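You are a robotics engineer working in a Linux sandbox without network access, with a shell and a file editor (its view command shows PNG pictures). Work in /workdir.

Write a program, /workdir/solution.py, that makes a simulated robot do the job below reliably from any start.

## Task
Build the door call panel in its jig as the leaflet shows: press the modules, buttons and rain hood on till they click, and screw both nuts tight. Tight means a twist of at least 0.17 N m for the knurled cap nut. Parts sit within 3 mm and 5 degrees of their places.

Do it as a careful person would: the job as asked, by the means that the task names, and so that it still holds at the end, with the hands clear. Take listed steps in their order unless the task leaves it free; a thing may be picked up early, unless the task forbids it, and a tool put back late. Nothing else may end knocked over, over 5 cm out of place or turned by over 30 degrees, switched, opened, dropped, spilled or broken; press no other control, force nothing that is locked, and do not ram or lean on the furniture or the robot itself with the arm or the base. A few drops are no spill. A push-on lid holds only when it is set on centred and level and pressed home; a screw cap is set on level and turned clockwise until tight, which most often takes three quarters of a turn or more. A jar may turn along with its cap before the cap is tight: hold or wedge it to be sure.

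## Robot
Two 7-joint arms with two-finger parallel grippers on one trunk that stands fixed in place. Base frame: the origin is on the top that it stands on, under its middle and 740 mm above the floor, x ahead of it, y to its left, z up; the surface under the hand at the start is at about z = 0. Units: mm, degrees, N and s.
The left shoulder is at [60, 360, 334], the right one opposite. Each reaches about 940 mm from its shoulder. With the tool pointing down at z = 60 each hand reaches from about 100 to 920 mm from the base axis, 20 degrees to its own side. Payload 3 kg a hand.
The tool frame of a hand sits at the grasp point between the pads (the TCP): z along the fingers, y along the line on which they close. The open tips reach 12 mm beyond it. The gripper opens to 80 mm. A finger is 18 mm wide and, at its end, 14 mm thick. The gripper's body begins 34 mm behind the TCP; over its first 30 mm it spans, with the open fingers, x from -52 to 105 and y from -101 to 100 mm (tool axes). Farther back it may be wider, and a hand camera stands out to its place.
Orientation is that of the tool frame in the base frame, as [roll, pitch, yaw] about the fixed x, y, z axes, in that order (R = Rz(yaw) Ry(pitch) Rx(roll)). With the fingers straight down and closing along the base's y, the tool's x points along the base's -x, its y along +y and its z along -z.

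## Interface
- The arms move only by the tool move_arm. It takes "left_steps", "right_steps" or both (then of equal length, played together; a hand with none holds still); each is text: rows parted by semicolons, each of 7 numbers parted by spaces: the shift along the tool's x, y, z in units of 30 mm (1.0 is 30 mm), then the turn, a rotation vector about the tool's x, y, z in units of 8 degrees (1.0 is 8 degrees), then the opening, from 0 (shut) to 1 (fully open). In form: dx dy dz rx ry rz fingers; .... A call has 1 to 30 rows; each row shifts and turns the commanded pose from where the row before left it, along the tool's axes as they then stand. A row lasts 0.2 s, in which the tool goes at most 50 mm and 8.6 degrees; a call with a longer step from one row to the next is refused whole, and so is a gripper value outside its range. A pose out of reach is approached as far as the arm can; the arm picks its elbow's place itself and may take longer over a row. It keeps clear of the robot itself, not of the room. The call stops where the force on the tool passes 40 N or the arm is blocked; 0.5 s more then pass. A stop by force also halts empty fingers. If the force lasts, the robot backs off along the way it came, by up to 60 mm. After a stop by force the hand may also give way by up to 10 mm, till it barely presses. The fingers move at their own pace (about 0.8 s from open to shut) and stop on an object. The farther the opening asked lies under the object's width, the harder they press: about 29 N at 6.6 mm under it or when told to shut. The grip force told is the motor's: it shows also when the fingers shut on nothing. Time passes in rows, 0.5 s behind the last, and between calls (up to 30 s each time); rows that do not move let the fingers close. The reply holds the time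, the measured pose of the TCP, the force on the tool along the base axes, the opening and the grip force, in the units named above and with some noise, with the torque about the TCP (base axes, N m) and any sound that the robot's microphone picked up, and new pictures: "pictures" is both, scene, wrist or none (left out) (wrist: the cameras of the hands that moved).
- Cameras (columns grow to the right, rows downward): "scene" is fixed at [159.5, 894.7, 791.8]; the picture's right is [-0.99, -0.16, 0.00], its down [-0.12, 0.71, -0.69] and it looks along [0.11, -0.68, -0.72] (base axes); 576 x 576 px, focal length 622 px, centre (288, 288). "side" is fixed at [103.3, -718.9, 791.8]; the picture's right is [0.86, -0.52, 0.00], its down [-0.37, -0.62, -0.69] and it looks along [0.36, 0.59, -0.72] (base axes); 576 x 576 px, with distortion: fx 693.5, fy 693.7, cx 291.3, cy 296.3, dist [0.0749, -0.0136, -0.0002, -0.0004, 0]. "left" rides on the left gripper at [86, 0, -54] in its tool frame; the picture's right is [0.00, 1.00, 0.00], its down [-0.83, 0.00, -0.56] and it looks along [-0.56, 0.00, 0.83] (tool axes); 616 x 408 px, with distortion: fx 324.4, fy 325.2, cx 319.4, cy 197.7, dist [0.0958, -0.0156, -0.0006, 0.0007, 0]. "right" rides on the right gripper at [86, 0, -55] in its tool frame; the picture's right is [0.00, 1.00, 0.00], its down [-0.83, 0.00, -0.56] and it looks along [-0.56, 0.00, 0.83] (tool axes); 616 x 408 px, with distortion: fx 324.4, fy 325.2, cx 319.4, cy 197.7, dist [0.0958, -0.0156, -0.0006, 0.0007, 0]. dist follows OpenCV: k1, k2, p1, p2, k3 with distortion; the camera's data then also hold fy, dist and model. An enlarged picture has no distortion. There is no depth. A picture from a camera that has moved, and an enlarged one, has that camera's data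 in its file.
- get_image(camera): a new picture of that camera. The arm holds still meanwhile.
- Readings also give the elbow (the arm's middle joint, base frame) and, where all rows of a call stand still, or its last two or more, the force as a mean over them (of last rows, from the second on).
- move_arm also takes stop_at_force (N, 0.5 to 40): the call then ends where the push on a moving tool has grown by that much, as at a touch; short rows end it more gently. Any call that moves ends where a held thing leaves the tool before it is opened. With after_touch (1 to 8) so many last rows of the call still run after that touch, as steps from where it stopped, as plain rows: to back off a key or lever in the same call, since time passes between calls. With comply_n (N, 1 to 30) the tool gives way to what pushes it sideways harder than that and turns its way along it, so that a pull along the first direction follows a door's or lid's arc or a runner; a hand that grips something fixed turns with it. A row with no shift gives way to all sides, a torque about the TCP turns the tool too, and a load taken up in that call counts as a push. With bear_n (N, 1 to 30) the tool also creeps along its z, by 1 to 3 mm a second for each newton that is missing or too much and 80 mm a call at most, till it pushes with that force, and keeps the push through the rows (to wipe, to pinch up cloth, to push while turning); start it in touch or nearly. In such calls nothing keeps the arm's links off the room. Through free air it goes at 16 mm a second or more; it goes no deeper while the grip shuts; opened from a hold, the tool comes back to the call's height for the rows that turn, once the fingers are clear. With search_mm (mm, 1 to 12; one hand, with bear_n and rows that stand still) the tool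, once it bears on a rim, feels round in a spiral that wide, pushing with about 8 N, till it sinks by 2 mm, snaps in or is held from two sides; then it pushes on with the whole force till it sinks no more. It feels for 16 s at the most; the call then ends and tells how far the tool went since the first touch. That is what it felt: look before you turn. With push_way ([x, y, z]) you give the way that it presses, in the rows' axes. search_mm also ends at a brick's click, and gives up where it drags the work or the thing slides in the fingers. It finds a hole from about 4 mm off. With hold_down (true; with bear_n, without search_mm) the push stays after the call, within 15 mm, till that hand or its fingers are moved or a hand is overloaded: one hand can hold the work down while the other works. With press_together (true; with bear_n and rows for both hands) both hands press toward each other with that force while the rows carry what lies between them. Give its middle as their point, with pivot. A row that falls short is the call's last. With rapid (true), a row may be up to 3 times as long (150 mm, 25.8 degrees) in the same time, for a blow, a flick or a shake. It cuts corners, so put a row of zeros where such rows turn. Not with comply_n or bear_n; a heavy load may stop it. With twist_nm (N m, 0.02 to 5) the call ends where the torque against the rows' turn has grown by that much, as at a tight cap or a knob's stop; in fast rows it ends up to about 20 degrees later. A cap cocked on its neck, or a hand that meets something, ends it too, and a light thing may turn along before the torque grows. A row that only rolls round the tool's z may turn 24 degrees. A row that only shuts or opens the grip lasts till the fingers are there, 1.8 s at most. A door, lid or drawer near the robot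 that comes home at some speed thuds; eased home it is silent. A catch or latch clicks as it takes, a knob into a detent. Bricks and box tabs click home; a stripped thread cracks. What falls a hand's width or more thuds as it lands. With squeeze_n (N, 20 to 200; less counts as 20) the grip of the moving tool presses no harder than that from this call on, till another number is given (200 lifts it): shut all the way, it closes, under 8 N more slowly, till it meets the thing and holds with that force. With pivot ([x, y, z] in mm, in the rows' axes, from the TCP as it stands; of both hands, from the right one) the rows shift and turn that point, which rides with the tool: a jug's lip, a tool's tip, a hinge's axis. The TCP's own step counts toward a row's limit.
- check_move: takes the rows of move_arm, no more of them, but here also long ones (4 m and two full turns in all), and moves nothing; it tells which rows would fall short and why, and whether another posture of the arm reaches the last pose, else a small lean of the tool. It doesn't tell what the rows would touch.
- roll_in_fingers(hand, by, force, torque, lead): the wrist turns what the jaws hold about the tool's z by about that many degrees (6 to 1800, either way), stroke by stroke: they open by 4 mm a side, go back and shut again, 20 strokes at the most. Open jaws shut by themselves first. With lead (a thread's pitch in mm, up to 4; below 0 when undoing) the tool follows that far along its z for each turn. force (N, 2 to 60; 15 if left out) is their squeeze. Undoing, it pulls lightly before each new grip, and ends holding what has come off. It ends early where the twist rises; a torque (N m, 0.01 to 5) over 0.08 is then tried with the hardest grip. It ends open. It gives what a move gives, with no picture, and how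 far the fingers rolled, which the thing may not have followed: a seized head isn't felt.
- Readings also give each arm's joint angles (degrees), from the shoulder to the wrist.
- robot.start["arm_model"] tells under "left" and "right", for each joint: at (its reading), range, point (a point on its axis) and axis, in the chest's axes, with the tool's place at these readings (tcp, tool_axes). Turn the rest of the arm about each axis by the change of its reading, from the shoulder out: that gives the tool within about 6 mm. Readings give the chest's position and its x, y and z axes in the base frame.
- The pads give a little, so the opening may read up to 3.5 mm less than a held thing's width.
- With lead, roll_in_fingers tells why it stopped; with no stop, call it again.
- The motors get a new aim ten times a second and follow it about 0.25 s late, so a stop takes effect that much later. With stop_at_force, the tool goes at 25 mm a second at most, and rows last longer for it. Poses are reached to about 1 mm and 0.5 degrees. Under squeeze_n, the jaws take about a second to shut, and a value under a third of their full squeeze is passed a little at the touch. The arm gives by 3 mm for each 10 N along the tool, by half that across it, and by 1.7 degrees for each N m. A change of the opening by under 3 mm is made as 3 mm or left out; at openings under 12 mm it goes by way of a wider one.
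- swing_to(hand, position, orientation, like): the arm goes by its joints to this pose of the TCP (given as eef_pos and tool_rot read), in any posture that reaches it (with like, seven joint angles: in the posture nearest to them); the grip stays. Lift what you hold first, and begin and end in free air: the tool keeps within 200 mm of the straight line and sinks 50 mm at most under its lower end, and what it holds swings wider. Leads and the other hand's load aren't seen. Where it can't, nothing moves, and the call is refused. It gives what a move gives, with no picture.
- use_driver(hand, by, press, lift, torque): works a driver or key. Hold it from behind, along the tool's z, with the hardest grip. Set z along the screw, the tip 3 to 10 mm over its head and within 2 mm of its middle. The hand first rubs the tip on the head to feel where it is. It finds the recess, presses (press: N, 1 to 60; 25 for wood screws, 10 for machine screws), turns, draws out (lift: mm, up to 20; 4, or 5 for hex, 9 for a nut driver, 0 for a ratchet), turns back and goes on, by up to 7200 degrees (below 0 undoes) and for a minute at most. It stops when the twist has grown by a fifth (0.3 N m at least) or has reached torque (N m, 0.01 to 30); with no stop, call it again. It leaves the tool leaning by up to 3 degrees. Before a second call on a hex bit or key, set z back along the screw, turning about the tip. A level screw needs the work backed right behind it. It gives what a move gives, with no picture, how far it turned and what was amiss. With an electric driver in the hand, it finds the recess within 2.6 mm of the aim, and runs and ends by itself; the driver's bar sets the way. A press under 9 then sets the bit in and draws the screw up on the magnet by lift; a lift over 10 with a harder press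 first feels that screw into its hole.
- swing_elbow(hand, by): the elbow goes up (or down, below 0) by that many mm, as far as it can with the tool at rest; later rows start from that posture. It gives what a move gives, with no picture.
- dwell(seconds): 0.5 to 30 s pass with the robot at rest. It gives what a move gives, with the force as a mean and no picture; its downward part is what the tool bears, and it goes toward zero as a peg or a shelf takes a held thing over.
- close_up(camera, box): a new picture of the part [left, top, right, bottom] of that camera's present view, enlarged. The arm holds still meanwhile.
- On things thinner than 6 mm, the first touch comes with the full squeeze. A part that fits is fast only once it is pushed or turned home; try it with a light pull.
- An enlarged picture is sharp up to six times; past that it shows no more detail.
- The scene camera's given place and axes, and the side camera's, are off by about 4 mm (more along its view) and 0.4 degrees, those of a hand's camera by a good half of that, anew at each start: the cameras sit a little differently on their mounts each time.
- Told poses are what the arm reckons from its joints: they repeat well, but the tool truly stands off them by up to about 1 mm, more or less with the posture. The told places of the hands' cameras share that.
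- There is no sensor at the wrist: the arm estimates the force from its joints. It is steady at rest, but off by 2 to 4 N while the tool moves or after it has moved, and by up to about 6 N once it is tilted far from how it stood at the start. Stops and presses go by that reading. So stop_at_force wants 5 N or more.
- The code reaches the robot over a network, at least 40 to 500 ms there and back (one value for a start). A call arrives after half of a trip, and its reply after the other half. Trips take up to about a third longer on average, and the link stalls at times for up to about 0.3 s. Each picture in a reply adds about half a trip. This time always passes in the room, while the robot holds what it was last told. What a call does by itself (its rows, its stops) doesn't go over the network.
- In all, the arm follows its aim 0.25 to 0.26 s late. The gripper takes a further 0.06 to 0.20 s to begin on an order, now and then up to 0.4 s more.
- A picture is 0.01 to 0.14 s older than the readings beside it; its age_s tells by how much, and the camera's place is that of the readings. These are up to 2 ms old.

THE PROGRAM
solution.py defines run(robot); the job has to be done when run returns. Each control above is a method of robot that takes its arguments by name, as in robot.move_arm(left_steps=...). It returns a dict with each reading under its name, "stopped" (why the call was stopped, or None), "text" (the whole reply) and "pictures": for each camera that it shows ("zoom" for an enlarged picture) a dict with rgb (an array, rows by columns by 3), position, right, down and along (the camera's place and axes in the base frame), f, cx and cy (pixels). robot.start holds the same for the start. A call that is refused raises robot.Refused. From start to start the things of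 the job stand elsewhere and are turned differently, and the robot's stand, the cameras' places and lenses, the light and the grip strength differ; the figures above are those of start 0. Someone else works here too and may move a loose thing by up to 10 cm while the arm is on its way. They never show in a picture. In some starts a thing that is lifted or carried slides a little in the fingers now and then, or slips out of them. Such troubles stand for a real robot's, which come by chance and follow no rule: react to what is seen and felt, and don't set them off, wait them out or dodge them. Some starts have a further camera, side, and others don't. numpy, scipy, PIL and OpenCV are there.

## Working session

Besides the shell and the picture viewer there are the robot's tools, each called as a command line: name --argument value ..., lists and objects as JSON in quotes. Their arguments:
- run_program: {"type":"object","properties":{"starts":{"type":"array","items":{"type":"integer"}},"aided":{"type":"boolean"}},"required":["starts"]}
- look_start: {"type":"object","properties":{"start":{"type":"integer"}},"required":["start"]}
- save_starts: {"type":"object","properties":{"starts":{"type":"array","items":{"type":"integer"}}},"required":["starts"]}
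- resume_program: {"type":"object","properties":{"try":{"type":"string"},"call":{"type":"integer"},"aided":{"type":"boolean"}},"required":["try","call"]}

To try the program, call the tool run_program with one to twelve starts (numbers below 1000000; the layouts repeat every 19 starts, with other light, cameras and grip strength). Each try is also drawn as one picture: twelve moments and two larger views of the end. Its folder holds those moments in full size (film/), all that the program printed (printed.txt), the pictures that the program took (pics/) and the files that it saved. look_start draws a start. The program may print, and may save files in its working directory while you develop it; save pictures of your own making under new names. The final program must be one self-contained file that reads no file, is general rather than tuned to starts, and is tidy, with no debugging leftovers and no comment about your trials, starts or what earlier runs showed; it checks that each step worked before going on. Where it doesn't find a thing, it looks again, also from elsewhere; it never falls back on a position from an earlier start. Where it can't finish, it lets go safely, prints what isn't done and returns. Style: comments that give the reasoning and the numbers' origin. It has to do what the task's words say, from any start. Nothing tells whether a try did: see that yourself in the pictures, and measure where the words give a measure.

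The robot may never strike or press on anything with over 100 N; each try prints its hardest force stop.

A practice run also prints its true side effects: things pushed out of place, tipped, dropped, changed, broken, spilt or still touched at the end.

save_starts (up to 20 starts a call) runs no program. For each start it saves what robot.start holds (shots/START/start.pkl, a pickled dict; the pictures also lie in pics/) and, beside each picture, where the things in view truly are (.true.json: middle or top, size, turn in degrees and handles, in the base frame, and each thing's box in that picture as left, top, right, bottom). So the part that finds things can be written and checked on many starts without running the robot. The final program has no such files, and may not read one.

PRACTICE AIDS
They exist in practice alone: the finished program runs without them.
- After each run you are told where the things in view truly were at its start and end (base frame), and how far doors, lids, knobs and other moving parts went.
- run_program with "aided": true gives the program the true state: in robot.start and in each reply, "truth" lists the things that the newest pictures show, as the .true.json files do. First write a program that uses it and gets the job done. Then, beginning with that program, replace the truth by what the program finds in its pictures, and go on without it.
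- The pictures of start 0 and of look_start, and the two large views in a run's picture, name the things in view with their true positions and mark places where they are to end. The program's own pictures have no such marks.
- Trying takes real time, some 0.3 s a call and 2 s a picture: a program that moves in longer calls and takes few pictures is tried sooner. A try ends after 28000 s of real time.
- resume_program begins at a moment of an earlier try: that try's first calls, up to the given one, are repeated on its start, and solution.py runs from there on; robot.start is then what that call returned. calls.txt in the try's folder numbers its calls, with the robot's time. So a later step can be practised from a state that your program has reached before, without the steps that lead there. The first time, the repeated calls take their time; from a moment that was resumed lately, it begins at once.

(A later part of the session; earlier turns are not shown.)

```bash
cd /workdir; cat src/70_job.py
```

```text
# ---------------------------------------------------------------------------------------------
# The job
# ---------------------------------------------------------------------------------------------

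# The leaflet's steps: each part, its place along the panel and its height over the table.
STEPS = [('backplate', 0, 10), ('board', 0, 20.6),
         *[(kind, x, 22.3) for kind, (x, *_) in MODULES.items()],
         ('fascia', 0, 26), ('nut', -STUD_X, 45.5), ('nut', STUD_X, 45.5), ('hood', -117.5, 36.5)]
CLICKING = (*MODULES, 'hood')
SQUEEZE = 40        # N; enough to press a part home, yet a nut slips before its thread suffers
TWIST = 0.35        # N m; twice what the nuts need, as the arm's estimate of it is rough
THREAD = 6.5        # mm that a nut goes down its stud, at 1 mm a turn
# From close by, 0.6 and more of a shape's edges are found in its true pose, and 0.4 in a wrong one.
GOOD, MATCH = 0.56, 0.45


class Job:
    def __init__(self, robot):
        self.jig, self.parts = Thing('jig'), [Thing(*step) for step in STEPS]
        self.room = Room([self.jig, *self.parts])
        self.arms = left, right = [Arm(robot, name, self.room) for name in ('left', 'right')]
        left.other, right.other = right, left
        self.finder, self.planner = Finder(self.room, self.arms), Planner(self.room, self.arms)
        self.troubles = Trouble, robot.Refused
        self.origin = None      # where the part in the hand was picked up

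    # -- the panel --

    @property
    def built(self):
        """The parts that are on so far; they shift together within the jig's play."""
        return [part for part in self.parts if part.fitted] or [self.jig]

    def seat(self, part, like=np.eye(4)):
        """Where a part belongs; of the ways that it may face there, the one most like a pose."""
        base = self.built[0]
        seat = base.pose @ inverse(base.seat) @ part.seat
        return min((seat @ S for S in part.shape.symmetries), key=lambda T: apart(T, like)[1])

    def miss(self, part):
        return corner_miss(part.shape, part.pose, self.seat(part, part.pose))

    def lies_on_seat(self, part):
        """Whether a part lacks no more than its last push or turns; any other is taken off."""
        limit = THREAD + 3 if part.kind == 'nut' else 4.5 if part.kind in CLICKING else 0
        return part.pose is not None and self.miss(part) < limit

    def view_seat(self, arm, part):
        """Take a picture round a part's seat, and measure in it where the panel stands."""
        corners = box_corners(part.shape.bounds + [[[-45, 45], [-15, 15], [0, 0]]])
        view = arm.look(apply(self.seat(part), corners))
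        built, base, fingers = self.built, self.built[0], view.blockers
        view.blockers = fingers + self.room.known([self.jig, *built])
        places = [inverse(base.pose) @ thing.pose for thing in built]
        panel = joined([(thing.shape, T) for thing, T in zip(built, places)])
        level = on_table(*base.pose[:2, 3], heading(base.pose[:3, 0])) @ base.seat
        error = 4 if base is self.jig else 1.2      # the jig has been seen from afar only
        pose, support = fit_pose(panel, level, [view], [error, error, 0.7, 0.05, 0.05, error / 4])
        if support < 0.7 * MATCH:       # many of the panel's edges lie in its own shade
            raise Trouble('the panel does not look as it should')
        for thing, T in zip(built, places):
            thing.pose = pose @ T
        view.blockers = fingers + [thing.item for thing in built]
        return view

    def check_seat(self, arm, part):
        """Measure a part that was just let go; gives how far its corners are off their places."""
        view = self.view_seat(arm, part)
        shape, seat, tilt = part.shape, self.seat(part, part.pose), 120 / part.shape.size.max()
        # It lies either on its seat, or some mm higher and aslant.
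        fits = [fit_pose(shape, shift(z=z) @ seat, [view], np.repeat([error, error * tilt], 3))
                for z, error in ((0, 1), (5, 2.5))]
        part.pose, support = max(fits, key=lambda fit: fit[1] + 0.03 * (fit is fits[0]))
        if support < MATCH:
            part.lose()
            raise Trouble(f'the {part.kind} does not show on its seat')
        return self.miss(part)

    # -- carrying --

    def approach(self, arm, tool):
        self.planner.at = arm, tool
        arm.hover(tool)

    def reach(self, part, move):
        """Look at a part from close by, and bring the open fingers to it."""
        arm, shape = move.arm, part.shape
        arm.grip(move.width + JAW_ROOM)
        self.approach(arm, part.pose @ move.grasp)
        view = arm.look(apply(part.pose, box_corners(shape.bounds + (-12, 12))))
        view.blockers += self.room.known([part])
        freedom = aslant(shape, part.pose, 1) if part.aslant else [lying(shape, 2.5)]
        pose, support = fit_pose(shape, part.pose, [view], *freedom)
        # In poor light a true pose may show less, so each new search lowers the bar.
        if support < max(GOOD - 0.04 * (1 + part.searches), MATCH):
            part.lose()
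            raise Trouble(f'the {part.kind} is not where it was')
        part.pose, tool = pose, pose @ move.grasp
        arm.move(shift(z=arm.aim[2, 3] - tool[2, 3]) @ tool)
        if arm.touch(tool, 12) and arm.aim[2, 3] > tool[2, 3] + 2:
            raise Trouble(f'the hand met something over the {part.kind}')

    def take(self, part, move):
        self.reach(part, move)
        move.arm.grip(0, squeeze_n=SQUEEZE)
        # The pads give, so the opening may read up to 3.5 mm short.
        if not -3.5 < move.arm.read('opening') - move.width < 1.5:
            raise Trouble(f'the fingers did not close on the {part.kind} as planned')

    def pick(self, part, move):
        self.take(part, move)
        arm, self.origin = move.arm, part.pose
        arm.load = Load(part, inverse(part.pose) @ arm.aim, move.width)
        self.room.snapped, part.searches = False, 0
        part.lose()
        arm.rise(arm.aim)

    def view_load(self, arm, slide):
        """Measure how the part sits between the pads, along which it may have slid so many mm."""
        shape, grasp = arm.load.thing.shape, arm.load.grasp
        guess = arm.pose @ inverse(grasp)
        view = arm.look(apply(guess, box_corners(shape.bounds + (-10, 10))))
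        exposed = len(view.visible(shape, guess))
        view.blockers += self.room.known()
        pose, support = fit_pose(shape, guess, [view], [slide, 0.3, slide, 0.7, 3, 0.7], arm.pose)
        # It may have slid further, or swung about the line between the pads. Behind a neighbour,
        # too few of its edges show to tell that.
        if support < GOOD and len(view.visible(shape, guess)) > 0.7 * exposed:
            guesses = [arm.pose @ shift(x, 0, z) @ turn(y=angle) @ inverse(grasp)
                       for x, z, angle in itertools.product((-4, 4), (-2, 5), (0, -14, 14))]
            fits = [fit_pose(shape, T, [view], [3, 0.3, 3, 1, 5, 1], arm.pose) for T in guesses]
            pose, support = max([(pose, support + 0.1), *fits], key=lambda fit: fit[1])
            if support < MATCH:
                raise Trouble(f'the {arm.load.thing.kind} does not show in the fingers')
        arm.load = arm.load._replace(grasp=inverse(pose) @ arm.pose)
        return pose

    def lower(self, arm, target):
        """Lower the load to a pose till it touches; gives how far over that it stopped."""
        self.view_load(arm, 2)
        tool = target @ arm.load.grasp
        arm.move(shift(z=max(arm.aim[2, 3] - tool[2, 3], 40)) @ tool)
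        arm.touch(shift(z=-6) @ tool, 36)
        return arm.pose[2, 3] - tool[2, 3]

    def lay_down(self, arm, target, result):
        self.approach(arm, target @ arm.load.grasp)
        if self.lower(arm, target) > 4:
            raise Trouble('something lies in the way on the table')
        arm.load.thing.put(result)
        arm.let_go()

    # -- fitting --

    def height_over(self, arm, target):
        """How far the load's highest end stands over its seat; infinite if it is beside it."""
        if self.room.snapped:
            return 0.0
        corners = box_corners(arm.load.thing.shape.bounds)
        off = apply(self.view_load(arm, 0.8), corners) - apply(target, corners)
        return off[:, 2].max() if norm(off[:, :2].mean(0)) < 5 else np.inf

    def feel(self, arm, width):
        """Feel round for the seat under the load; tells whether it sank in or is held there."""
        return bool(arm.move(rest=4, bear_n=8, search_mm=width, push_way=list(-arm.aim[2, :3])))

    def insert(self, arm, target):
        """Bring the load onto its seat, by feel where it hangs on a rim; gives its pose there."""
        part = arm.load.thing
        for attempt in range(3):
            self.lower(arm, target)
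            # A module goes in to 2 mm over its seat; it hangs at 3.5 mm on its header's chamfer and
            # at 6.5 mm on its top. An end of a long part hangs at 5 mm or more.
            height = self.height_over(arm, target)
            if part.kind == 'camera' and height > 5.6 and (part.tries < 3 or attempt):
                # Its top is square but its socket is oblong, so it may be a quarter turn off. Both
                # ways get a plain try first, as feeling round would push it off the header.
                arm.load = arm.load._replace(grasp=turn(z=-90) @ arm.load.grasp)
                self.origin = self.origin @ turn(z=90)
                break
            if 3 < height < 15:
                self.feel(arm, 2 + attempt)
                height = self.height_over(arm, target)
            if height <= 3:
                return shift(z=height) @ target
            arm.rise(target @ arm.load.grasp)
        raise Trouble(f'the {part.kind} does not go onto its seat')

    def set_on_stud(self, arm, target):
        """As insert, for a nut. The stud's tip enters it by 1 mm only, which is felt, not seen."""
        for width in (3, 4, 5):
            self.lower(arm, target)
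            start = arm.aim
            if self.feel(arm, width):
                stud = shift(*difference(start, arm.aim)[:2]) @ target
                if self.height_over(arm, stud) < THREAD + 1.5:
                    return shift(z=THREAD) @ stud
            arm.rise(target @ arm.load.grasp)
        raise Trouble('the nut does not go onto its stud')

    def press(self, arm):
        """Press a held part till it clicks. It takes up to 25 N; the arm gives 9 mm under 30 N."""
        arm.move(shift(z=-16) @ arm.aim, step=1.5, stop_at_force=30)

    def press_hood(self, arm, hood):
        """Press with a fingertip on each side wall; no more than it takes, lest they slip off."""
        for _ in range(12):
            if not self.room.snapped and arm.read('contact_force')[2] < 27:
                arm.move(shift(z=-2) @ arm.aim, step=1)     # about 7 N more
        # Rocked from finger to finger, it is at some point pressed by both alike.
        axis, top = np.cross(arm.aim[:3, 1], (0, 0, 1)), hood.middle + (0, 0, 12)
        for angle in (1, 3, 5):
            if not self.room.snapped:
                poses = [nudge(arm.aim, np.r_[0, 0, 0, a * axis], top) for a in (-angle, angle, 0)]
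                if arm.move(*poses, rate=0.6, bear_n=30, push_way=list(-arm.aim[2, :3])):
                    return

    def free_turn(self, arm, stud, way):
        """The poses through which the hand can turn about a stud, clockwise or back."""
        q, poses = arm.joints, []
        for angle in range(8, 170, 8):
            tool = screwed(stud, way * angle) @ arm.aim
            q, reached = arm.chain.solve(tool[None], q, free=True)
            if not reached[0] or arm.chain.slack(q)[0] < 4 or arm.self_gap(q)[0] < 0:
                break
            poses.append(tool)
        while poses and not arm.can(*poses):
            poses = poses[:-2]
        return poses

    def screw(self, arm, nut, move):
        """Turn a nut down stroke by stroke; tells whether it is tight.

        The torque's estimate may stop a stroke for nothing, so it has to stop three in a row.
        """
        seat_z, stops = self.seat(nut)[2, 3], 0
        left = nut.pose[2, 3] - seat_z      # in mm, and so in turns
        # Each mm too deep gives a push of 3 N; the first stroke needs one to make the thread catch.
        for depth in [2.2] + [1] * 60:
            start, poses = arm.aim, self.free_turn(arm, nut.pose, 1)
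            poses = [shift(z=-depth - 8 * i / 360) @ T for i, T in enumerate(poses)]
            # A turn past the thread's end means that a weak grip slips short of the twist.
            stopped = arm.move(*poses, twist_nm=TWIST if left > -1 else 0.7 * TWIST)
            angle = apart(start, arm.pose)[1]
            left -= angle / 360
            nut.pose = shift(z=seat_z + max(left, 0) - nut.pose[2, 3]) @ nut.pose
            stops = stops + 1 if stopped else 0
            if stops >= 3 and angle < 60:
                return 'torque' in stopped and left < 1.5
            if left < -4:
                break
            arm.grip(move.width + JAW_ROOM)
            # The next grip is the planned one, centred on the nut where it now stands.
            yaw = heading(arm.aim[:3, 1]) - heading((nut.pose @ move.grasp)[:3, 1])
            arm.move(nut.pose @ turn(z=yaw) @ move.grasp)
            arm.move(*self.free_turn(arm, nut.pose, -1))
            arm.grip(0, squeeze_n=SQUEEZE)
            if abs(arm.read('opening') - move.width) > 3:
                break
        return False

    def put_on(self, part, move):
        """Carry a part to its seat; the fingers still hold it there."""
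        # The arm's errors change with its posture, so the seat is measured in the one that counts.
        arm = move.arm
        arm.grip(move.width + JAW_ROOM)
        self.approach(arm, move.target @ move.grasp)
        self.view_seat(arm, part)
        target = self.seat(part, move.target)
        self.pick(part, move)
        self.approach(arm, target @ arm.load.grasp)
        part.tries += 1
        part.put((self.set_on_stud if part.kind == 'nut' else self.insert)(arm, target))
        part.seated, arm.load = True, None

    def fit(self, part, move):
        """Take a part to its seat, unless it lies there already, and fix it there."""
        arm = move.arm
        if part.seated and part.kind == 'hood':
            self.reach(part, move)
            self.press_hood(arm, part)
        else:
            (self.take if part.seated else self.put_on)(part, move)
            # Pressed by one wall, the hood would only tilt.
            if part.kind in CLICKING and move.width > 10:
                self.press(arm)
        fast = self.screw(arm, part, move) if part.kind == 'nut' else part.kind not in CLICKING
        arm.let_go()
        if not (part.kind in CLICKING and self.room.snapped):
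            miss = self.check_seat(arm, part)
            if miss > 3.5 or not fast:      # 3 mm are allowed, and the camera is good to half a mm
                part.seated, part.aslant = self.lies_on_seat(part), True
                raise Trouble(f'the {part.kind} is not home yet')
        if part is not self.parts[0]:
            part.pose = self.seat(part, part.pose)
        part.fitted = True

    # -- the whole --

    def recover(self, part):
        """Put back what is held, and lift the hands clear."""
        self.planner.failures.append(self.planner.at)
        self.planner.at = None
        for arm in self.arms:
            if arm.load:
                with contextlib.suppress(Trouble):
                    arm.rise(arm.aim)
                    self.lay_down(arm, self.origin, self.origin)
                    return
            if arm.load:        # it cannot go back, so it is set down right here
                with contextlib.suppress(Trouble):
                    arm.touch(shift(z=-arm.aim[2, 3]) @ arm.aim, 0)
                part.lose(arm.aim[:3, 3])
            if arm.load or arm.aim[2, 3] < 90:      # the finished panel stands 70 mm high
                arm.let_go()

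    def advance(self, part, straight):
        """Make one move with a part: to its seat, or to a spot for a new grip."""
        move = self.planner.plan(part, self.seat(part), straight)
        if move.arm is None:
            part.lose()
            raise Trouble(f'no way is found to move the {part.kind}')
        if move.result is None:
            self.fit(part, move)
        else:
            self.pick(part, move)
            self.lay_down(move.arm, move.target, move.result)

    def attempt(self, part, straight=True):
        if part.pose is None:
            if not self.finder.seek(part):
                raise Trouble(f'the {part.kind} is not found')
            part.seated = self.lies_on_seat(part)
        try:
            self.advance(part, straight)
        except self.troubles as trouble:
            print(f'Trying again: {trouble}.')
            self.recover(part)

    def explore(self):
        for arm in self.arms:
            # The leaflet stands 265 mm high, from x = 500 on.
            up = shift(z=420 - arm.aim[2, 3]) @ arm.aim
            arm.move(shift(z=np.clip(350 - arm.aim[2, 3], 0, 100)) @ arm.aim,
                     shift(x=min(0, 520 - up[0, 3])) @ up)
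        self.finder.survey()
        if self.jig.pose is None and not self.finder.seek(self.jig):
            raise Trouble('the jig is not found')
        self.jig.seated = True

    def is_cramped(self, part):
        """Whether a loose part lies so near the jig that the panel will be in the hand's way."""
        if part.pose is None or part.seated:
            return False
        # Half a module, and a finger beside it.
        return box_distance(self.jig.shape.bounds, apply(inverse(self.jig.pose), part.middle)) < 28

    def build(self):
        for step, part in enumerate(self.parts):
            if part.kind == 'camera':       # from here on the panel grows tall
                for other in self.parts[step + 1:]:
                    if not other.shape.is_long and self.is_cramped(other):
                        self.attempt(other, straight=False)
            for _ in range(18):
                if not part.fitted:
                    self.attempt(part)
            if not part.fitted:
                raise Trouble(f'the {part.kind} could not be fitted')


def run(robot):
    job = Job(robot)
    try:
        job.explore()
        job.build()
    except job.troubles as trouble:
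        print(f'Giving up: {trouble}.')
    for arm in job.arms:
        with contextlib.suppress(*job.troubles):
            arm.travel(PARKED)
    left = [part.kind for part in job.parts if not part.fitted]
    print(f'Not done: {", ".join(left)}.' if left else 'The panel is built.')
```

run_program --starts '[4104,4105,4106,4107,4108,4109,4110,4111,4112,4113,4114,4115]'

```text
start 4104: the program ran to its end; ended at 2062 s after 1265 calls; force stops 0; side effects: none; picture: runs/055_start4104/film.png
truly, at the start (base frame, mm): panel backplate middle [335.0, 101.0, 21.0], turned -94.0 degrees; long bus board middle [348.0, 469.0, 9.0], turned 87.0 degrees; panel fascia middle [432.0, 94.0, 10.0], turned -81.0 degrees; camera module middle [631.0, -230.0, 13.0], turned 68.0 degrees; speaker module middle [367.0, -191.0, 13.0], turned 137.0 degrees; red flat button middle [372.0, -246.0, 9.0], turned -1.0 degrees; yellow flat button middle [458.0, -270.0, 9.0], turned -118.0 degrees; green flat button middle [318.0, -113.0, 9.0], turned 31.0 degrees; blue flat button middle [188.0, 102.0, 9.0], turned 135.0 degrees; reader module middle [181.0, -202.0, 13.0], turned -134.0 degrees; knurled cap nut middle [455.0, -219.0, 7.0], turned 49.0 degrees; knurled cap nut middle [457.0, -159.0, 7.0], turned -128.0 degrees; rain hood middle [302.0, -286.0, 17.0], turned -149.0 degrees; leaflet middle [629.0, 195.0, 133.0], turned -96.0 degrees; wire reel middle [686.0, -510.0, 24.0], turned -83.0 degrees; sealed screw tub middle [696.0, -400.0, 32.0], turned -86.0 degrees
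truly, at the end (base frame, mm): panel backplate middle [256.0, 100.0, 31.0], turned -90.0 degrees; long bus board middle [256.0, 100.0, 29.0], turned -90.0 degrees; panel fascia middle [257.0, 100.0, 36.0], turned -90.0 degrees; camera module middle [257.0, 198.0, 35.0], turned 90.0 degrees; speaker module middle [257.0, 160.0, 35.0], turned -91.0 degrees; red flat button middle [256.0, 108.0, 35.0], turned -90.0 degrees; yellow flat button middle [256.0, 86.0, 35.0], turned 89.0 degrees; green flat button middle [256.0, 64.0, 35.0], turned 90.0 degrees; blue flat button middle [256.0, 42.0, 35.0], turned 91.0 degrees; reader module middle [256.0, 7.0, 35.0], turned -90.0 degrees; knurled cap nut middle [256.0, 229.0, 52.0], turned 9.0 degrees; knurled cap nut middle [255.0, -29.0, 52.0], turned 83.0 degrees; rain hood middle [257.0, 217.0, 54.0], turned -90.0 degrees
Trying again: the yellow slipped out of the fingers.
Trying again: the yellow slipped out of the fingers.
Trying again: the fascia slipped out of the fingers.
Trying again: the nut slipped out of the fingers.
The panel is built.

start 4105: the program ran to its end; ended at 2228 s after 1086 calls; force stops 0; side effects: none; picture: runs/055_start4105/film.png
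truly, at the start (base frame, mm): panel backplate middle [339.0, 196.0, 21.0], turned -95.0 degrees; long bus board middle [247.0, 518.0, 9.0], turned -19.0 degrees; panel fascia middle [460.0, 156.0, 10.0], turned 97.0 degrees; camera module middle [120.0, -23.0, 13.0], turned 123.0 degrees; speaker module middle [339.0, -88.0, 13.0], turned 51.0 degrees; red flat button middle [372.0, -188.0, 9.0], turned -35.0 degrees; yellow flat button middle [92.0, -154.0, 9.0], turned -126.0 degrees; green flat button middle [485.0, -288.0, 9.0], turned -26.0 degrees; blue flat button middle [305.0, -252.0, 9.0], turned -57.0 degrees; reader module middle [238.0, -162.0, 13.0], turned -54.0 degrees; knurled cap nut middle [238.0, -38.0, 7.0], turned 98.0 degrees; knurled cap nut middle [280.0, -95.0, 7.0], turned 159.0 degrees; rain hood middle [455.0, -220.0, 17.0], turned 174.0 degrees; leaflet middle [642.0, 131.0, 133.0], turned -98.0 degrees; sealed screw tub middle [696.0, -350.0, 32.0], turned -86.0 degrees; wire reel middle [686.0, -460.0, 24.0], turned -83.0 degrees
truly, at the end (base frame, mm): panel backplate middle [256.0, 150.0, 31.0], turned -90.0 degrees; long bus board middle [256.0, 150.0, 29.0], turned -90.0 degrees; panel fascia middle [257.0, 149.0, 36.0], turned -90.0 degrees; camera module middle [256.0, 248.0, 35.0], turned 90.0 degrees; speaker module middle [256.0, 210.0, 35.0], turned 90.0 degrees; red flat button middle [256.0, 158.0, 35.0], turned 90.0 degrees; yellow flat button middle [256.0, 136.0, 35.0], turned 90.0 degrees; green flat button middle [256.0, 114.0, 35.0], turned 90.0 degrees; blue flat button middle [256.0, 92.0, 35.0], turned -90.0 degrees; reader module middle [256.0, 57.0, 35.0], turned -91.0 degrees; knurled cap nut middle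 [257.0, 279.0, 52.0], turned 34.0 degrees; knurled cap nut middle [255.0, 21.0, 52.0], turned -101.0 degrees; rain hood middle [257.0, 267.0, 54.0], turned -90.0 degrees
Trying again: the hood is not where it was.
The panel is built.

start 4106: the program ran to its end; ended at 1645 s after 1014 calls; force stops 0; side effects: none; picture: runs/055_start4106/film.png
truly, at the start (base frame, mm): panel backplate middle [330.0, 85.0, 21.0], turned -90.0 degrees; long bus board middle [461.0, 370.0, 9.0], turned -9.0 degrees; panel fascia middle [471.0, 118.0, 10.0], turned -91.0 degrees; camera module middle [324.0, -313.0, 13.0], turned -162.0 degrees; speaker module middle [529.0, -307.0, 13.0], turned 99.0 degrees; red flat button middle [345.0, -129.0, 9.0], turned -70.0 degrees; yellow flat button middle [401.0, 20.0, 9.0], turned -20.0 degrees; green flat button middle [428.0, -281.0, 9.0], turned -62.0 degrees; blue flat button middle [472.0, -382.0, 9.0], turned -151.0 degrees; reader module middle [477.0, -178.0, 13.0], turned -149.0 degrees; knurled cap nut middle [404.0, -218.0, 7.0], turned -68.0 degrees; knurled cap nut middle [164.0, -16.0, 7.0], turned -79.0 degrees; rain hood middle [306.0, -222.0, 17.0], turned -94.0 degrees; leaflet middle [648.0, 36.0, 133.0], turned -87.0 degrees; sealed screw tub middle [696.0, -450.0, 32.0], turned -86.0 degrees; wire reel middle [686.0, -560.0, 24.0], turned -83.0 degrees
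truly, at the end (base frame, mm): panel backplate middle [256.0, 49.0, 31.0], turned -90.0 degrees; long bus board middle [257.0, 50.0, 29.0], turned -90.0 degrees; panel fascia middle [257.0, 50.0, 36.0], turned -90.0 degrees; camera module middle [256.0, 148.0, 35.0], turned -90.0 degrees; speaker module middle [257.0, 110.0, 35.0], turned 90.0 degrees; red flat button middle [257.0, 58.0, 35.0], turned -90.0 degrees; yellow flat button middle [257.0, 36.0, 35.0], turned 90.0 degrees; green flat button middle [257.0, 14.0, 35.0], turned -90.0 degrees; blue flat button middle [257.0, -8.0, 35.0], turned 90.0 degrees; reader module middle [257.0, -43.0, 35.0], turned -90.0 degrees; knurled cap nut middle [256.0, -80.0, 52.0], turned -64.0 degrees; knurled cap nut middle [256.0, 178.0, 52.0], turned 172.0 degrees; rain hood middle [256.0, 168.0, 54.0], turned -90.0 degrees
Trying again: the camera does not go onto its seat.
Trying again: the hood is not where it was.
The panel is built.

start 4107: the program ran to its end; ended at 1967 s after 1069 calls; force stops 0; side effects: none; picture: runs/055_start4107/film.png
truly, at the start (base frame, mm): panel backplate middle [388.0, 16.0, 21.0], turned -90.0 degrees; long bus board middle [171.0, 201.0, 9.0], turned 59.0 degrees; panel fascia middle [457.0, 119.0, 10.0], turned -92.0 degrees; camera module middle [445.0, -127.0, 13.0], turned 9.0 degrees; speaker module middle [191.0, -313.0, 13.0], turned 113.0 degrees; red flat button middle [467.0, -310.0, 9.0], turned 70.0 degrees; yellow flat button middle [385.0, -396.0, 9.0], turned -102.0 degrees; green flat button middle [172.0, -235.0, 9.0], turned -17.0 degrees; blue flat button middle [365.0, -215.0, 9.0], turned -162.0 degrees; reader module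 middle [486.0, -393.0, 13.0], turned 55.0 degrees; knurled cap nut middle [349.0, -313.0, 7.0], turned 65.0 degrees; knurled cap nut middle [441.0, -234.0, 7.0], turned 109.0 degrees; rain hood middle [247.0, -526.0, 17.0], turned -85.0 degrees; leaflet middle [645.0, -1.0, 133.0], turned -98.0 degrees; sealed screw tub middle [696.0, -550.0, 32.0], turned -86.0 degrees; wire reel middle [686.0, -660.0, 24.0], turned -83.0 degrees
truly, at the end (base frame, mm): panel backplate middle [256.0, -51.0, 31.0], turned -90.0 degrees; long bus board middle [256.0, -50.0, 29.0], turned -90.0 degrees; panel fascia middle [256.0, -50.0, 36.0], turned -90.0 degrees; camera module middle [256.0, 48.0, 35.0], turned -90.0 degrees; speaker module middle [256.0, 10.0, 35.0], turned 90.0 degrees; red flat button middle [256.0, -42.0, 35.0], turned -90.0 degrees; yellow flat button middle [256.0, -64.0, 35.0], turned 90.0 degrees; green flat button middle [256.0, -86.0, 35.0], turned -90.0 degrees; blue flat button middle [256.0, -108.0, 35.0], turned -90.0 degrees; reader module middle [256.0, -143.0, 35.0], turned 90.0 degrees; knurled cap nut middle [256.0, 78.0, 52.0], turned 143.0 degrees; knurled cap nut middle [256.0, -180.0, 52.0], turned -175.0 degrees; rain hood middle [256.0, 68.0, 54.0], turned -90.0 degrees
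Trying again: the camera slipped out of the fingers.
The panel is built.

start 4108: the program ran to its end; ended at 1709 s after 1137 calls; force stops 0; side effects: none; picture: runs/055_start4108/film.png
truly, at the start (base frame, mm): panel backplate middle [356.0, 270.0, 21.0], turned -88.0 degrees; long bus board middle [169.0, 540.0, 9.0], turned -116.0 degrees; panel fascia middle [435.0, 274.0, 10.0], turned -88.0 degrees; camera module middle [513.0, -26.0, 13.0], turned 7.0 degrees; speaker module middle [205.0, -93.0, 13.0], turned -92.0 degrees; red flat button middle [155.0, 136.0, 9.0], turned -134.0 degrees; yellow flat button middle [440.0, -92.0, 9.0], turned 39.0 degrees; green flat button middle [517.0, 101.0, 9.0], turned 161.0 degrees; blue flat button middle [142.0, 36.0, 9.0], turned 104.0 degrees; reader module middle [407.0, 65.0, 13.0], turned -173.0 degrees; knurled cap nut middle [38.0, -77.0, 7.0], turned 85.0 degrees; knurled cap nut middle [373.0, 8.0, 7.0], turned 46.0 degrees; rain hood middle [415.0, -176.0, 17.0], turned 96.0 degrees; leaflet middle [643.0, 365.0, 133.0], turned -97.0 degrees; sealed screw tub middle [696.0, -250.0, 32.0], turned -86.0 degrees; wire reel middle [686.0, -360.0, 24.0], turned -83.0 degrees
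truly, at the end (base frame, mm): panel backplate middle [256.0, 251.0, 31.0], turned -90.0 degrees; long bus board middle [256.0, 251.0, 29.0], turned -90.0 degrees; panel fascia middle [256.0, 251.0, 36.0], turned -90.0 degrees; camera module middle [255.0, 349.0, 35.0], turned 90.0 degrees; speaker module middle [256.0, 311.0, 35.0], turned 90.0 degrees; red flat button middle [256.0, 259.0, 35.0], turned -90.0 degrees; yellow flat button middle [256.0, 237.0, 35.0], turned -89.0 degrees; green flat button middle [256.0, 215.0, 35.0], turned -88.0 degrees; blue flat button middle [256.0, 193.0, 35.0], turned -90.0 degrees; reader module middle [257.0, 158.0, 35.0], turned 90.0 degrees; knurled cap nut middle [256.0, 380.0, 52.0], turned 13.0 degrees; knurled cap nut middle [256.0, 122.0, 52.0], turned 114.0 degrees; rain hood middle [255.0, 369.0, 54.0], turned -89.0 degrees
Trying again: the fingers did not close on the board as planned.
Trying again: the board is not where it was.
Trying again: the nut slipped out of the fingers.
Trying again: the hood is not home yet.
The panel is built.

start 4109: the program ran to its end; ended at 2402 s after 1519 calls; force stops 1, the hardest at 40 N; side effects: none; picture: runs/055_start4109/film.png
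truly, at the start (base frame, mm): panel backplate middle [359.0, 318.0, 21.0], turned -81.0 degrees; long bus board middle [277.0, 593.0, 9.0], turned 48.0 degrees; panel fascia middle [468.0, 442.0, 10.0], turned -88.0 degrees; camera module middle [505.0, -20.0, 13.0], turned -48.0 degrees; speaker module middle [295.0, -129.0, 13.0], turned 125.0 degrees; red flat button middle [102.0, 202.0, 9.0], turned 68.0 degrees; yellow flat button middle [129.0, 64.0, 9.0], turned -22.0 degrees; green flat button middle [442.0, 224.0, 9.0], turned 42.0 degrees; blue flat button middle [381.0, 113.0, 9.0], turned 149.0 degrees; reader module middle [277.0, -266.0, 13.0], turned 7.0 degrees; knurled cap nut middle [417.0, -231.0, 7.0], turned -146.0 degrees; knurled cap nut middle [220.0, 25.0, 7.0], turned -175.0 degrees; rain hood middle [343.0, -39.0, 17.0], turned -37.0 degrees; leaflet middle [646.0, 265.0, 133.0], turned -91.0 degrees; sealed screw tub middle [696.0, -250.0, 32.0], turned -86.0 degrees; wire reel middle [686.0, -360.0, 24.0], turned -83.0 degrees
truly, at the end (base frame, mm): panel backplate middle [256.0, 251.0, 31.0], turned -90.0 degrees; long bus board middle [256.0, 250.0, 29.0], turned -90.0 degrees; panel fascia middle [256.0, 250.0, 36.0], turned -90.0 degrees; camera module middle [257.0, 348.0, 35.0], turned 90.0 degrees; speaker module middle [256.0, 310.0, 35.0], turned 90.0 degrees; red flat button middle [256.0, 258.0, 35.0], turned 89.0 degrees; yellow flat button middle [256.0, 236.0, 35.0], turned -90.0 degrees; green flat button middle [256.0, 214.0, 35.0], turned 90.0 degrees; blue flat button middle [256.0, 192.0, 35.0], turned -90.0 degrees; reader module middle [256.0, 157.0, 35.0], turned -90.0 degrees; knurled cap nut middle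 [256.0, 122.0, 52.0], turned -70.0 degrees; knurled cap nut middle [257.0, 380.0, 52.0], turned -29.0 degrees; rain hood middle [256.0, 368.0, 54.0], turned -89.0 degrees
Trying again: the fingers did not close on the yellow as planned.
Trying again: the yellow is not where it was.
Trying again: the left arm cannot reach down there.
Trying again: the left arm cannot reach down there.
Trying again: the hood does not show in the fingers.
Trying again: the right arm stopped on its way.
Trying again: the right arm stopped on its way.
The panel is built.

start 4110: the program ran to its end; ended at 2208 s after 1091 calls; force stops 2, the hardest at 49 N; side effects: none; picture: runs/055_start4110/film.png
truly, at the start (base frame, mm): panel backplate middle [344.0, 181.0, 21.0], turned -88.0 degrees; long bus board middle [357.0, 591.0, 9.0], turned 127.0 degrees; panel fascia middle [439.0, 266.0, 10.0], turned 87.0 degrees; camera module middle [300.0, -125.0, 13.0], turned 167.0 degrees; speaker module middle [400.0, -5.0, 13.0], turned -120.0 degrees; red flat button middle [246.0, -73.0, 9.0], turned 115.0 degrees; yellow flat button middle [304.0, -58.0, 9.0], turned -18.0 degrees; green flat button middle [368.0, -145.0, 9.0], turned 98.0 degrees; blue flat button middle [493.0, -303.0, 9.0], turned 34.0 degrees; reader module middle [187.0, -62.0, 13.0], turned 76.0 degrees; knurled cap nut middle [374.0, -213.0, 7.0], turned -174.0 degrees; knurled cap nut middle [454.0, 47.0, 7.0], turned 1.0 degrees; rain hood middle [450.0, -201.0, 17.0], turned 116.0 degrees; leaflet middle [655.0, 157.0, 133.0], turned -83.0 degrees; sealed screw tub middle [696.0, -350.0, 32.0], turned -86.0 degrees; wire reel middle [686.0, -460.0, 24.0], turned -83.0 degrees
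truly, at the end (base frame, mm): panel backplate middle [256.0, 150.0, 31.0], turned -90.0 degrees; long bus board middle [256.0, 150.0, 29.0], turned -90.0 degrees; panel fascia middle [257.0, 149.0, 36.0], turned -90.0 degrees; camera module middle [256.0, 248.0, 35.0], turned 90.0 degrees; speaker module middle [256.0, 210.0, 35.0], turned 90.0 degrees; red flat button middle [256.0, 158.0, 35.0], turned -90.0 degrees; yellow flat button middle [257.0, 136.0, 35.0], turned -88.0 degrees; green flat button middle [257.0, 114.0, 35.0], turned -90.0 degrees; blue flat button middle [257.0, 92.0, 35.0], turned 90.0 degrees; reader module middle [257.0, 57.0, 35.0], turned 90.0 degrees; knurled cap nut middle [256.0, 21.0, 52.0], turned -175.0 degrees; knurled cap nut middle [256.0, 279.0, 52.0], turned -149.0 degrees; rain hood middle [257.0, 267.0, 54.0], turned -90.0 degrees
Trying again: the camera does not go onto its seat.
Trying again: the green slipped out of the fingers.
The panel is built.

start 4111: the program ran to its end; ended at 2185 s after 1407 calls; force stops 0; side effects: none; picture: runs/055_start4111/film.png
truly, at the start (base frame, mm): panel backplate middle [353.0, 278.0, 21.0], turned 97.0 degrees; long bus board middle [417.0, 579.0, 9.0], turned 92.0 degrees; panel fascia middle [437.0, 223.0, 10.0], turned -89.0 degrees; camera module middle [299.0, -209.0, 13.0], turned 178.0 degrees; speaker module middle [407.0, -58.0, 13.0], turned 160.0 degrees; red flat button middle [158.0, -120.0, 9.0], turned -129.0 degrees; yellow flat button middle [327.0, 71.0, 9.0], turned 134.0 degrees; green flat button middle [176.0, 105.0, 9.0], turned -99.0 degrees; blue flat button middle [548.0, -177.0, 9.0], turned 93.0 degrees; reader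 module middle [470.0, -38.0, 13.0], turned -141.0 degrees; knurled cap nut middle [320.0, -55.0, 7.0], turned -62.0 degrees; knurled cap nut middle [404.0, 6.0, 7.0], turned 153.0 degrees; rain hood middle [97.0, 118.0, 17.0], turned -168.0 degrees; leaflet middle [629.0, 262.0, 133.0], turned -76.0 degrees; sealed screw tub middle [696.0, -300.0, 32.0], turned -86.0 degrees; wire reel middle [686.0, -410.0, 24.0], turned -83.0 degrees
truly, at the end (base frame, mm): panel backplate middle [256.0, 201.0, 31.0], turned -90.0 degrees; long bus board middle [257.0, 201.0, 29.0], turned -90.0 degrees; panel fascia middle [257.0, 200.0, 36.0], turned -90.0 degrees; camera module middle [257.0, 299.0, 35.0], turned 90.0 degrees; speaker module middle [257.0, 261.0, 35.0], turned -90.0 degrees; red flat button middle [257.0, 209.0, 35.0], turned 90.0 degrees; yellow flat button middle [257.0, 187.0, 35.0], turned 90.0 degrees; green flat button middle [257.0, 165.0, 35.0], turned 90.0 degrees; blue flat button middle [257.0, 143.0, 35.0], turned 90.0 degrees; reader module middle [257.0, 108.0, 35.0], turned -90.0 degrees; knurled cap nut middle [256.0, 72.0, 52.0], turned -94.0 degrees; knurled cap nut middle [257.0, 330.0, 52.0], turned 167.0 degrees; rain hood middle [257.0, 318.0, 54.0], turned -90.0 degrees
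Trying again: the board slipped out of the fingers.
Trying again: the board is not home yet.
Trying again: the board is not home yet.
Trying again: the camera does not go onto its seat.
Trying again: the fingers did not close on the reader as planned.
Trying again: the reader is not where it was.
Trying again: the nut slipped out of the fingers.
Trying again: the hood is not home yet.
The panel is built.

start 4112: the program ran to its end; ended at 2019 s after 1275 calls; force stops 1, the hardest at 40 N; side effects: none; picture: runs/055_start4112/film.png
truly, at the start (base frame, mm): panel backplate middle [353.0, 301.0, 21.0], turned -96.0 degrees; long bus board middle [245.0, 691.0, 9.0], turned -9.0 degrees; panel fascia middle [447.0, 261.0, 10.0], turned -93.0 degrees; camera module middle [386.0, -52.0, 13.0], turned 78.0 degrees; speaker module middle [532.0, 88.0, 13.0], turned -166.0 degrees; red flat button middle [305.0, -99.0, 9.0], turned 58.0 degrees; yellow flat button middle [108.0, -218.0, 9.0], turned 135.0 degrees; green flat button middle [294.0, -31.0, 9.0], turned -50.0 degrees; blue flat button middle [132.0, 108.0, 9.0], turned 66.0 degrees; reader module middle [395.0, 7.0, 13.0], turned 73.0 degrees; knurled cap nut middle [199.0, 131.0, 7.0], turned -62.0 degrees; knurled cap nut middle [645.0, 70.0, 7.0], turned 42.0 degrees; rain hood middle [367.0, -230.0, 17.0], turned -63.0 degrees; leaflet middle [641.0, 348.0, 133.0], turned -79.0 degrees; sealed screw tub middle [696.0, -250.0, 32.0], turned -86.0 degrees; wire reel middle [686.0, -360.0, 24.0], turned -83.0 degrees
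truly, at the end (base frame, mm): panel backplate middle [256.0, 250.0, 31.0], turned -90.0 degrees; long bus board middle [256.0, 250.0, 29.0], turned -90.0 degrees; panel fascia middle [256.0, 251.0, 36.0], turned -90.0 degrees; camera module middle [256.0, 348.0, 35.0], turned 90.0 degrees; speaker module middle [256.0, 310.0, 35.0], turned -90.0 degrees; red flat button middle [256.0, 258.0, 35.0], turned -89.0 degrees; yellow flat button middle [256.0, 236.0, 35.0], turned -90.0 degrees; green flat button middle [256.0, 214.0, 35.0], turned -90.0 degrees; blue flat button middle [256.0, 192.0, 35.0], turned -90.0 degrees; reader module middle [256.0, 157.0, 35.0], turned 90.0 degrees; knurled cap nut middle [256.0, 121.0, 52.0], turned 119.0 degrees; knurled cap nut middle [257.0, 379.0, 52.0], turned 159.0 degrees; rain hood middle [256.0, 368.0, 54.0], turned -89.0 degrees
Trying again: the board slipped out of the fingers.
Trying again: the camera does not go onto its seat.
Trying again: the camera is not home yet.
Trying again: the camera is not home yet.
Trying again: the blue slipped out of the fingers.
Trying again: the hood is not home yet.
The panel is built.

start 4113: the program ran to its end; ended at 1907 s after 1137 calls; force stops 3, the hardest at 53 N; side effects: none; picture: runs/055_start4113/film.png
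truly, at the start (base frame, mm): panel backplate middle [346.0, 123.0, 21.0], turned -93.0 degrees; long bus board middle [365.0, 414.0, 9.0], turned 4.0 degrees; panel fascia middle [436.0, 92.0, 10.0], turned -95.0 degrees; camera module middle [188.0, -112.0, 13.0], turned -124.0 degrees; speaker module middle [282.0, -123.0, 13.0], turned 99.0 degrees; red flat button middle [163.0, 120.0, 9.0], turned 141.0 degrees; yellow flat button middle [334.0, -329.0, 9.0], turned 43.0 degrees; green flat button middle [186.0, 11.0, 9.0], turned -43.0 degrees; blue flat button middle [212.0, -242.0, 9.0], turned -92.0 degrees; reader module middle [329.0, -185.0, 13.0], turned -169.0 degrees; knurled cap nut middle [432.0, -126.0, 7.0], turned 157.0 degrees; knurled cap nut middle [47.0, -91.0, 7.0], turned 42.0 degrees; rain hood middle [423.0, -245.0, 17.0], turned 84.0 degrees; leaflet middle [612.0, 172.0, 133.0], turned -88.0 degrees; wire reel middle [686.0, -460.0, 24.0], turned -83.0 degrees; sealed screw tub middle [696.0, -350.0, 32.0], turned -86.0 degrees
truly, at the end (base frame, mm): panel backplate middle [256.0, 149.0, 31.0], turned -90.0 degrees; long bus board middle [256.0, 149.0, 29.0], turned -90.0 degrees; panel fascia middle [256.0, 150.0, 36.0], turned -90.0 degrees; camera module middle [256.0, 247.0, 35.0], turned 90.0 degrees; speaker module middle [256.0, 209.0, 35.0], turned 90.0 degrees; red flat button middle [256.0, 157.0, 35.0], turned 90.0 degrees; yellow flat button middle [256.0, 135.0, 35.0], turned -90.0 degrees; green flat button middle [256.0, 113.0, 35.0], turned -90.0 degrees; blue flat button middle [256.0, 91.0, 35.0], turned 90.0 degrees; reader module middle [256.0, 56.0, 35.0], turned -90.0 degrees; knurled cap nut middle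 [255.0, 20.0, 52.0], turned -172.0 degrees; knurled cap nut middle [256.0, 278.0, 52.0], turned 126.0 degrees; rain hood middle [256.0, 267.0, 54.0], turned -90.0 degrees
Trying again: the camera does not go onto its seat.
The panel is built.

start 4114: the program ran to its end; ended at 1811 s after 1035 calls; force stops 0; side effects: none; picture: runs/055_start4114/film.png
truly, at the start (base frame, mm): panel backplate middle [347.0, 82.0, 21.0], turned -91.0 degrees; long bus board middle [381.0, 500.0, 9.0], turned 167.0 degrees; panel fascia middle [439.0, 215.0, 10.0], turned -92.0 degrees; camera module middle [180.0, -19.0, 13.0], turned -163.0 degrees; speaker module middle [295.0, -219.0, 13.0], turned 133.0 degrees; red flat button middle [377.0, -146.0, 9.0], turned -147.0 degrees; yellow flat button middle [453.0, 0.0, 9.0], turned 53.0 degrees; green flat button middle [135.0, 114.0, 9.0], turned -15.0 degrees; blue flat button middle [195.0, 87.0, 9.0], turned -68.0 degrees; reader module middle [175.0, -158.0, 13.0], turned -56.0 degrees; knurled cap nut middle [301.0, -126.0, 7.0], turned 133.0 degrees; knurled cap nut middle [198.0, -92.0, 7.0], turned 163.0 degrees; rain hood middle [494.0, -193.0, 17.0], turned 51.0 degrees; leaflet middle [656.0, 160.0, 133.0], turned -84.0 degrees; sealed screw tub middle [696.0, -300.0, 32.0], turned -86.0 degrees; wire reel middle [686.0, -410.0, 24.0], turned -83.0 degrees
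truly, at the end (base frame, mm): panel backplate middle [256.0, 200.0, 31.0], turned -90.0 degrees; long bus board middle [256.0, 199.0, 29.0], turned -90.0 degrees; panel fascia middle [256.0, 199.0, 36.0], turned -90.0 degrees; camera module middle [255.0, 297.0, 35.0], turned 90.0 degrees; speaker module middle [255.0, 259.0, 35.0], turned -90.0 degrees; red flat button middle [256.0, 207.0, 35.0], turned -90.0 degrees; yellow flat button middle [256.0, 185.0, 35.0], turned 90.0 degrees; green flat button middle [256.0, 163.0, 35.0], turned -90.0 degrees; blue flat button middle [256.0, 141.0, 35.0], turned -91.0 degrees; reader module middle [256.0, 106.0, 35.0], turned 90.0 degrees; knurled cap nut middle [256.0, 71.0, 52.0], turned -159.0 degrees; knurled cap nut middle [255.0, 329.0, 52.0], turned 155.0 degrees; rain hood middle [255.0, 317.0, 54.0], turned -90.0 degrees
Trying again: the camera does not go onto its seat.
The panel is built.

start 4115: the program ran to its end; ended at 2072 s after 1273 calls; force stops 0; side effects: none; picture: runs/055_start4115/film.png
truly, at the start (base frame, mm): panel backplate middle [354.0, 289.0, 21.0], turned -81.0 degrees; long bus board middle [347.0, 644.0, 9.0], turned 122.0 degrees; panel fascia middle [458.0, 318.0, 10.0], turned -86.0 degrees; camera module middle [119.0, -60.0, 13.0], turned 154.0 degrees; speaker module middle [220.0, -208.0, 13.0], turned 130.0 degrees; red flat button middle [544.0, -138.0, 9.0], turned 0.0 degrees; yellow flat button middle [378.0, -25.0, 9.0], turned 23.0 degrees; green flat button middle [173.0, 6.0, 9.0], turned -91.0 degrees; blue flat button middle [383.0, 41.0, 9.0], turned -20.0 degrees; reader module middle [462.0, -12.0, 13.0], turned 5.0 degrees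; knurled cap nut middle [316.0, 94.0, 7.0], turned 108.0 degrees; knurled cap nut middle [477.0, -212.0, 7.0], turned -102.0 degrees; rain hood middle [322.0, -179.0, 17.0], turned -154.0 degrees; leaflet middle [645.0, 235.0, 133.0], turned -94.0 degrees; sealed screw tub middle [696.0, -250.0, 32.0], turned -86.0 degrees; wire reel middle [686.0, -360.0, 24.0], turned -83.0 degrees
truly, at the end (base frame, mm): panel backplate middle [257.0, 251.0, 31.0], turned -90.0 degrees; long bus board middle [256.0, 250.0, 29.0], turned -90.0 degrees; panel fascia middle [256.0, 250.0, 36.0], turned -90.0 degrees; camera module middle [256.0, 348.0, 35.0], turned -90.0 degrees; speaker module middle [256.0, 310.0, 35.0], turned -90.0 degrees; red flat button middle [256.0, 258.0, 35.0], turned -89.0 degrees; yellow flat button middle [256.0, 236.0, 35.0], turned 89.0 degrees; green flat button middle [256.0, 214.0, 35.0], turned -90.0 degrees; blue flat button middle [256.0, 192.0, 35.0], turned -90.0 degrees; reader module middle [256.0, 157.0, 35.0], turned 90.0 degrees; knurled cap nut middle [257.0, 380.0, 52.0], turned -165.0 degrees; knurled cap nut middle [257.0, 122.0, 52.0], turned -27.0 degrees; rain hood middle [256.0, 368.0, 54.0], turned -89.0 degrees
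Trying again: the fingers did not close on the board as planned.
Trying again: the board is not where it was.
Trying again: the hood is not home yet.
The panel is built.
```

```bash
cd /workdir; cat src/[1-7]*.py | cmp - solution.py && echo "solution = clean build"; cp solution.py solution_055_clean.py; diff -rq src src_054; ls runs | tail -13
```

```text
solution = clean build
054_start4103
055_start4104
055_start4105
055_start4106
055_start4107
055_start4108
055_start4109
055_start4110
055_start4111
055_start4112
055_start4113
055_start4114
055_start4115
```

View /workdir/runs/055_start4109/film.png

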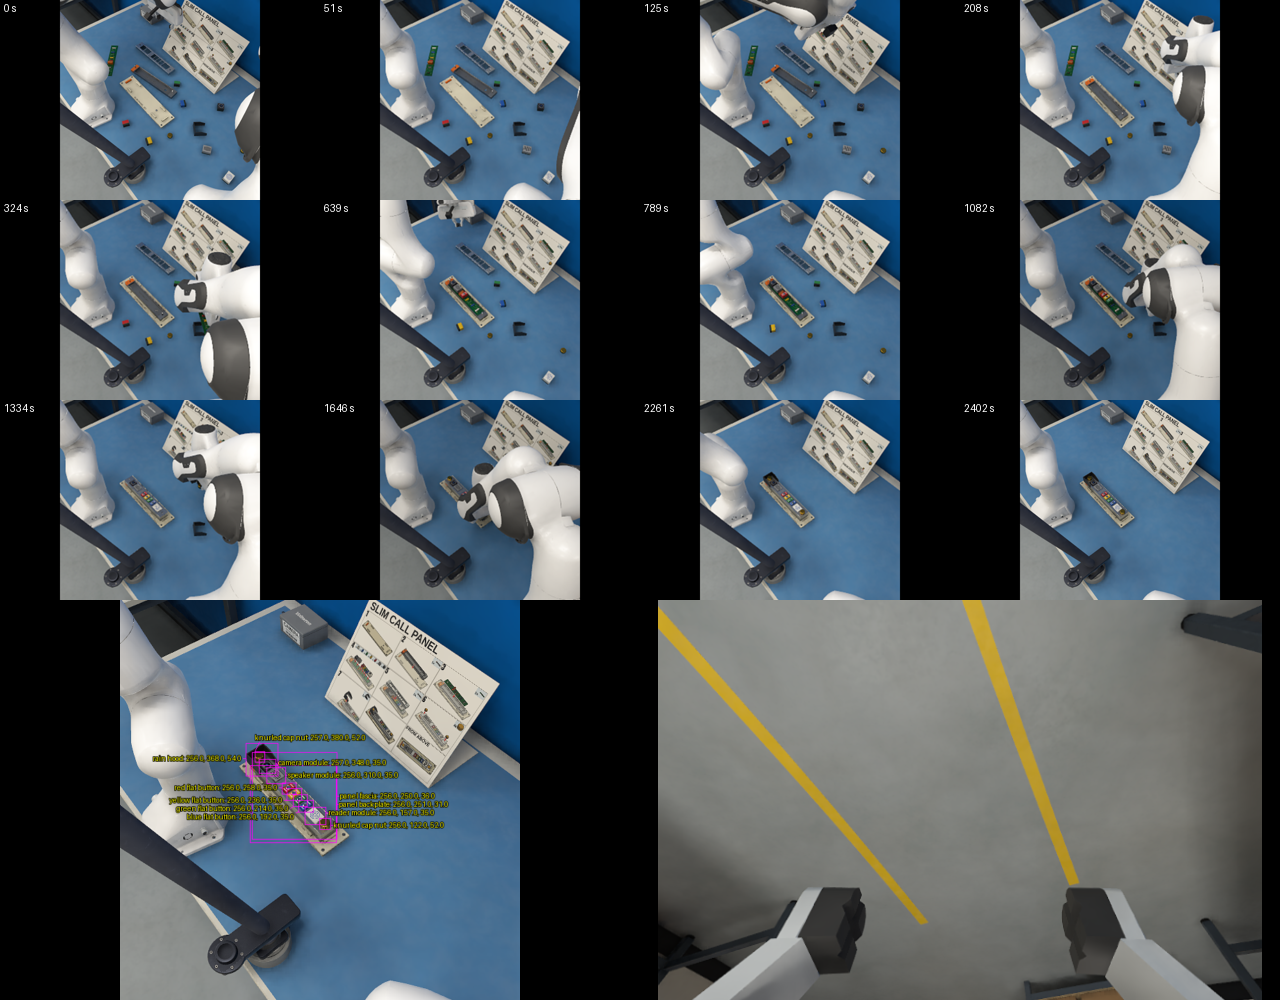

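```bash
cd /workdir; ls runs/055_start4109 | head; head -c 1200 runs/055_start4109/calls.txt; echo; grep -n -i -E "stop|block|click|torque" runs/055_start4109/calls.txt | cut -c1-220 | head -30
```

```text
calls.txt
film
film.png
pics
printed.txt
solution.py
1 1.8 s move_arm
2 3.8 s move_arm
3 5.6 s swing_to
4 7.3 s swing_to
5 10.1 s swing_to
6 11.8 s swing_to
7 13.8 s swing_to
8 15.3 s swing_to
9 18.4 s swing_to
10 19.5 s dwell
11 19.6 s close_up
12 20.8 s dwell
13 20.9 s close_up
14 22.7 s swing_to
15 24.4 s swing_to
16 25.5 s dwell
17 25.6 s close_up
18 27.4 s swing_to
19 29.3 s swing_to
20 31.8 s swing_to
21 33.7 s swing_to
22 36.7 s swing_to
23 39.2 s swing_to
24 40.8 s swing_to
25 43.3 s swing_to
26 45.4 s swing_to
27 47.8 s swing_to
28 49.5 s swing_to
29 51.2 s swing_to
30 52.4 s dwell
31 52.5 s close_up
32 53.6 s dwell
33 53.7 s close_up
34 55.3 s swing_to
35 57.5 s swing_to
36 58.6 s dwell
37 58.7 s close_up
38 62.8 s dwell
39 62.9 s close_up
40 64.1 s dwell
41 64.2 s close_up
42 66.0 s dwell
43 66.1 s close_up
44 67.9 s dwell
45 68.0 s close_up
46 69.8 s dwell
47 69.9 s close_up
48 71.6 s dwell
49 71.7 s close_up
50 73.5 s dwell
51 73.6 s close_up
52 75.4 s dwell
53 75.5 s close_up
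54 77.2 s dwell
55 77.2 s close_up
56 79.0 s dwell
57 79.1 s close_up
58 80.9 s dwell
59 81.0 s close_up
60 82.8 s dwell
61 83.0 s close_up
62 84.9 s dwell
63 85.0 s close_up
64 86.6 s dwell
65 86.7 s close_up
66 88.8 s swing_to
67 90.9 s swing_to
```

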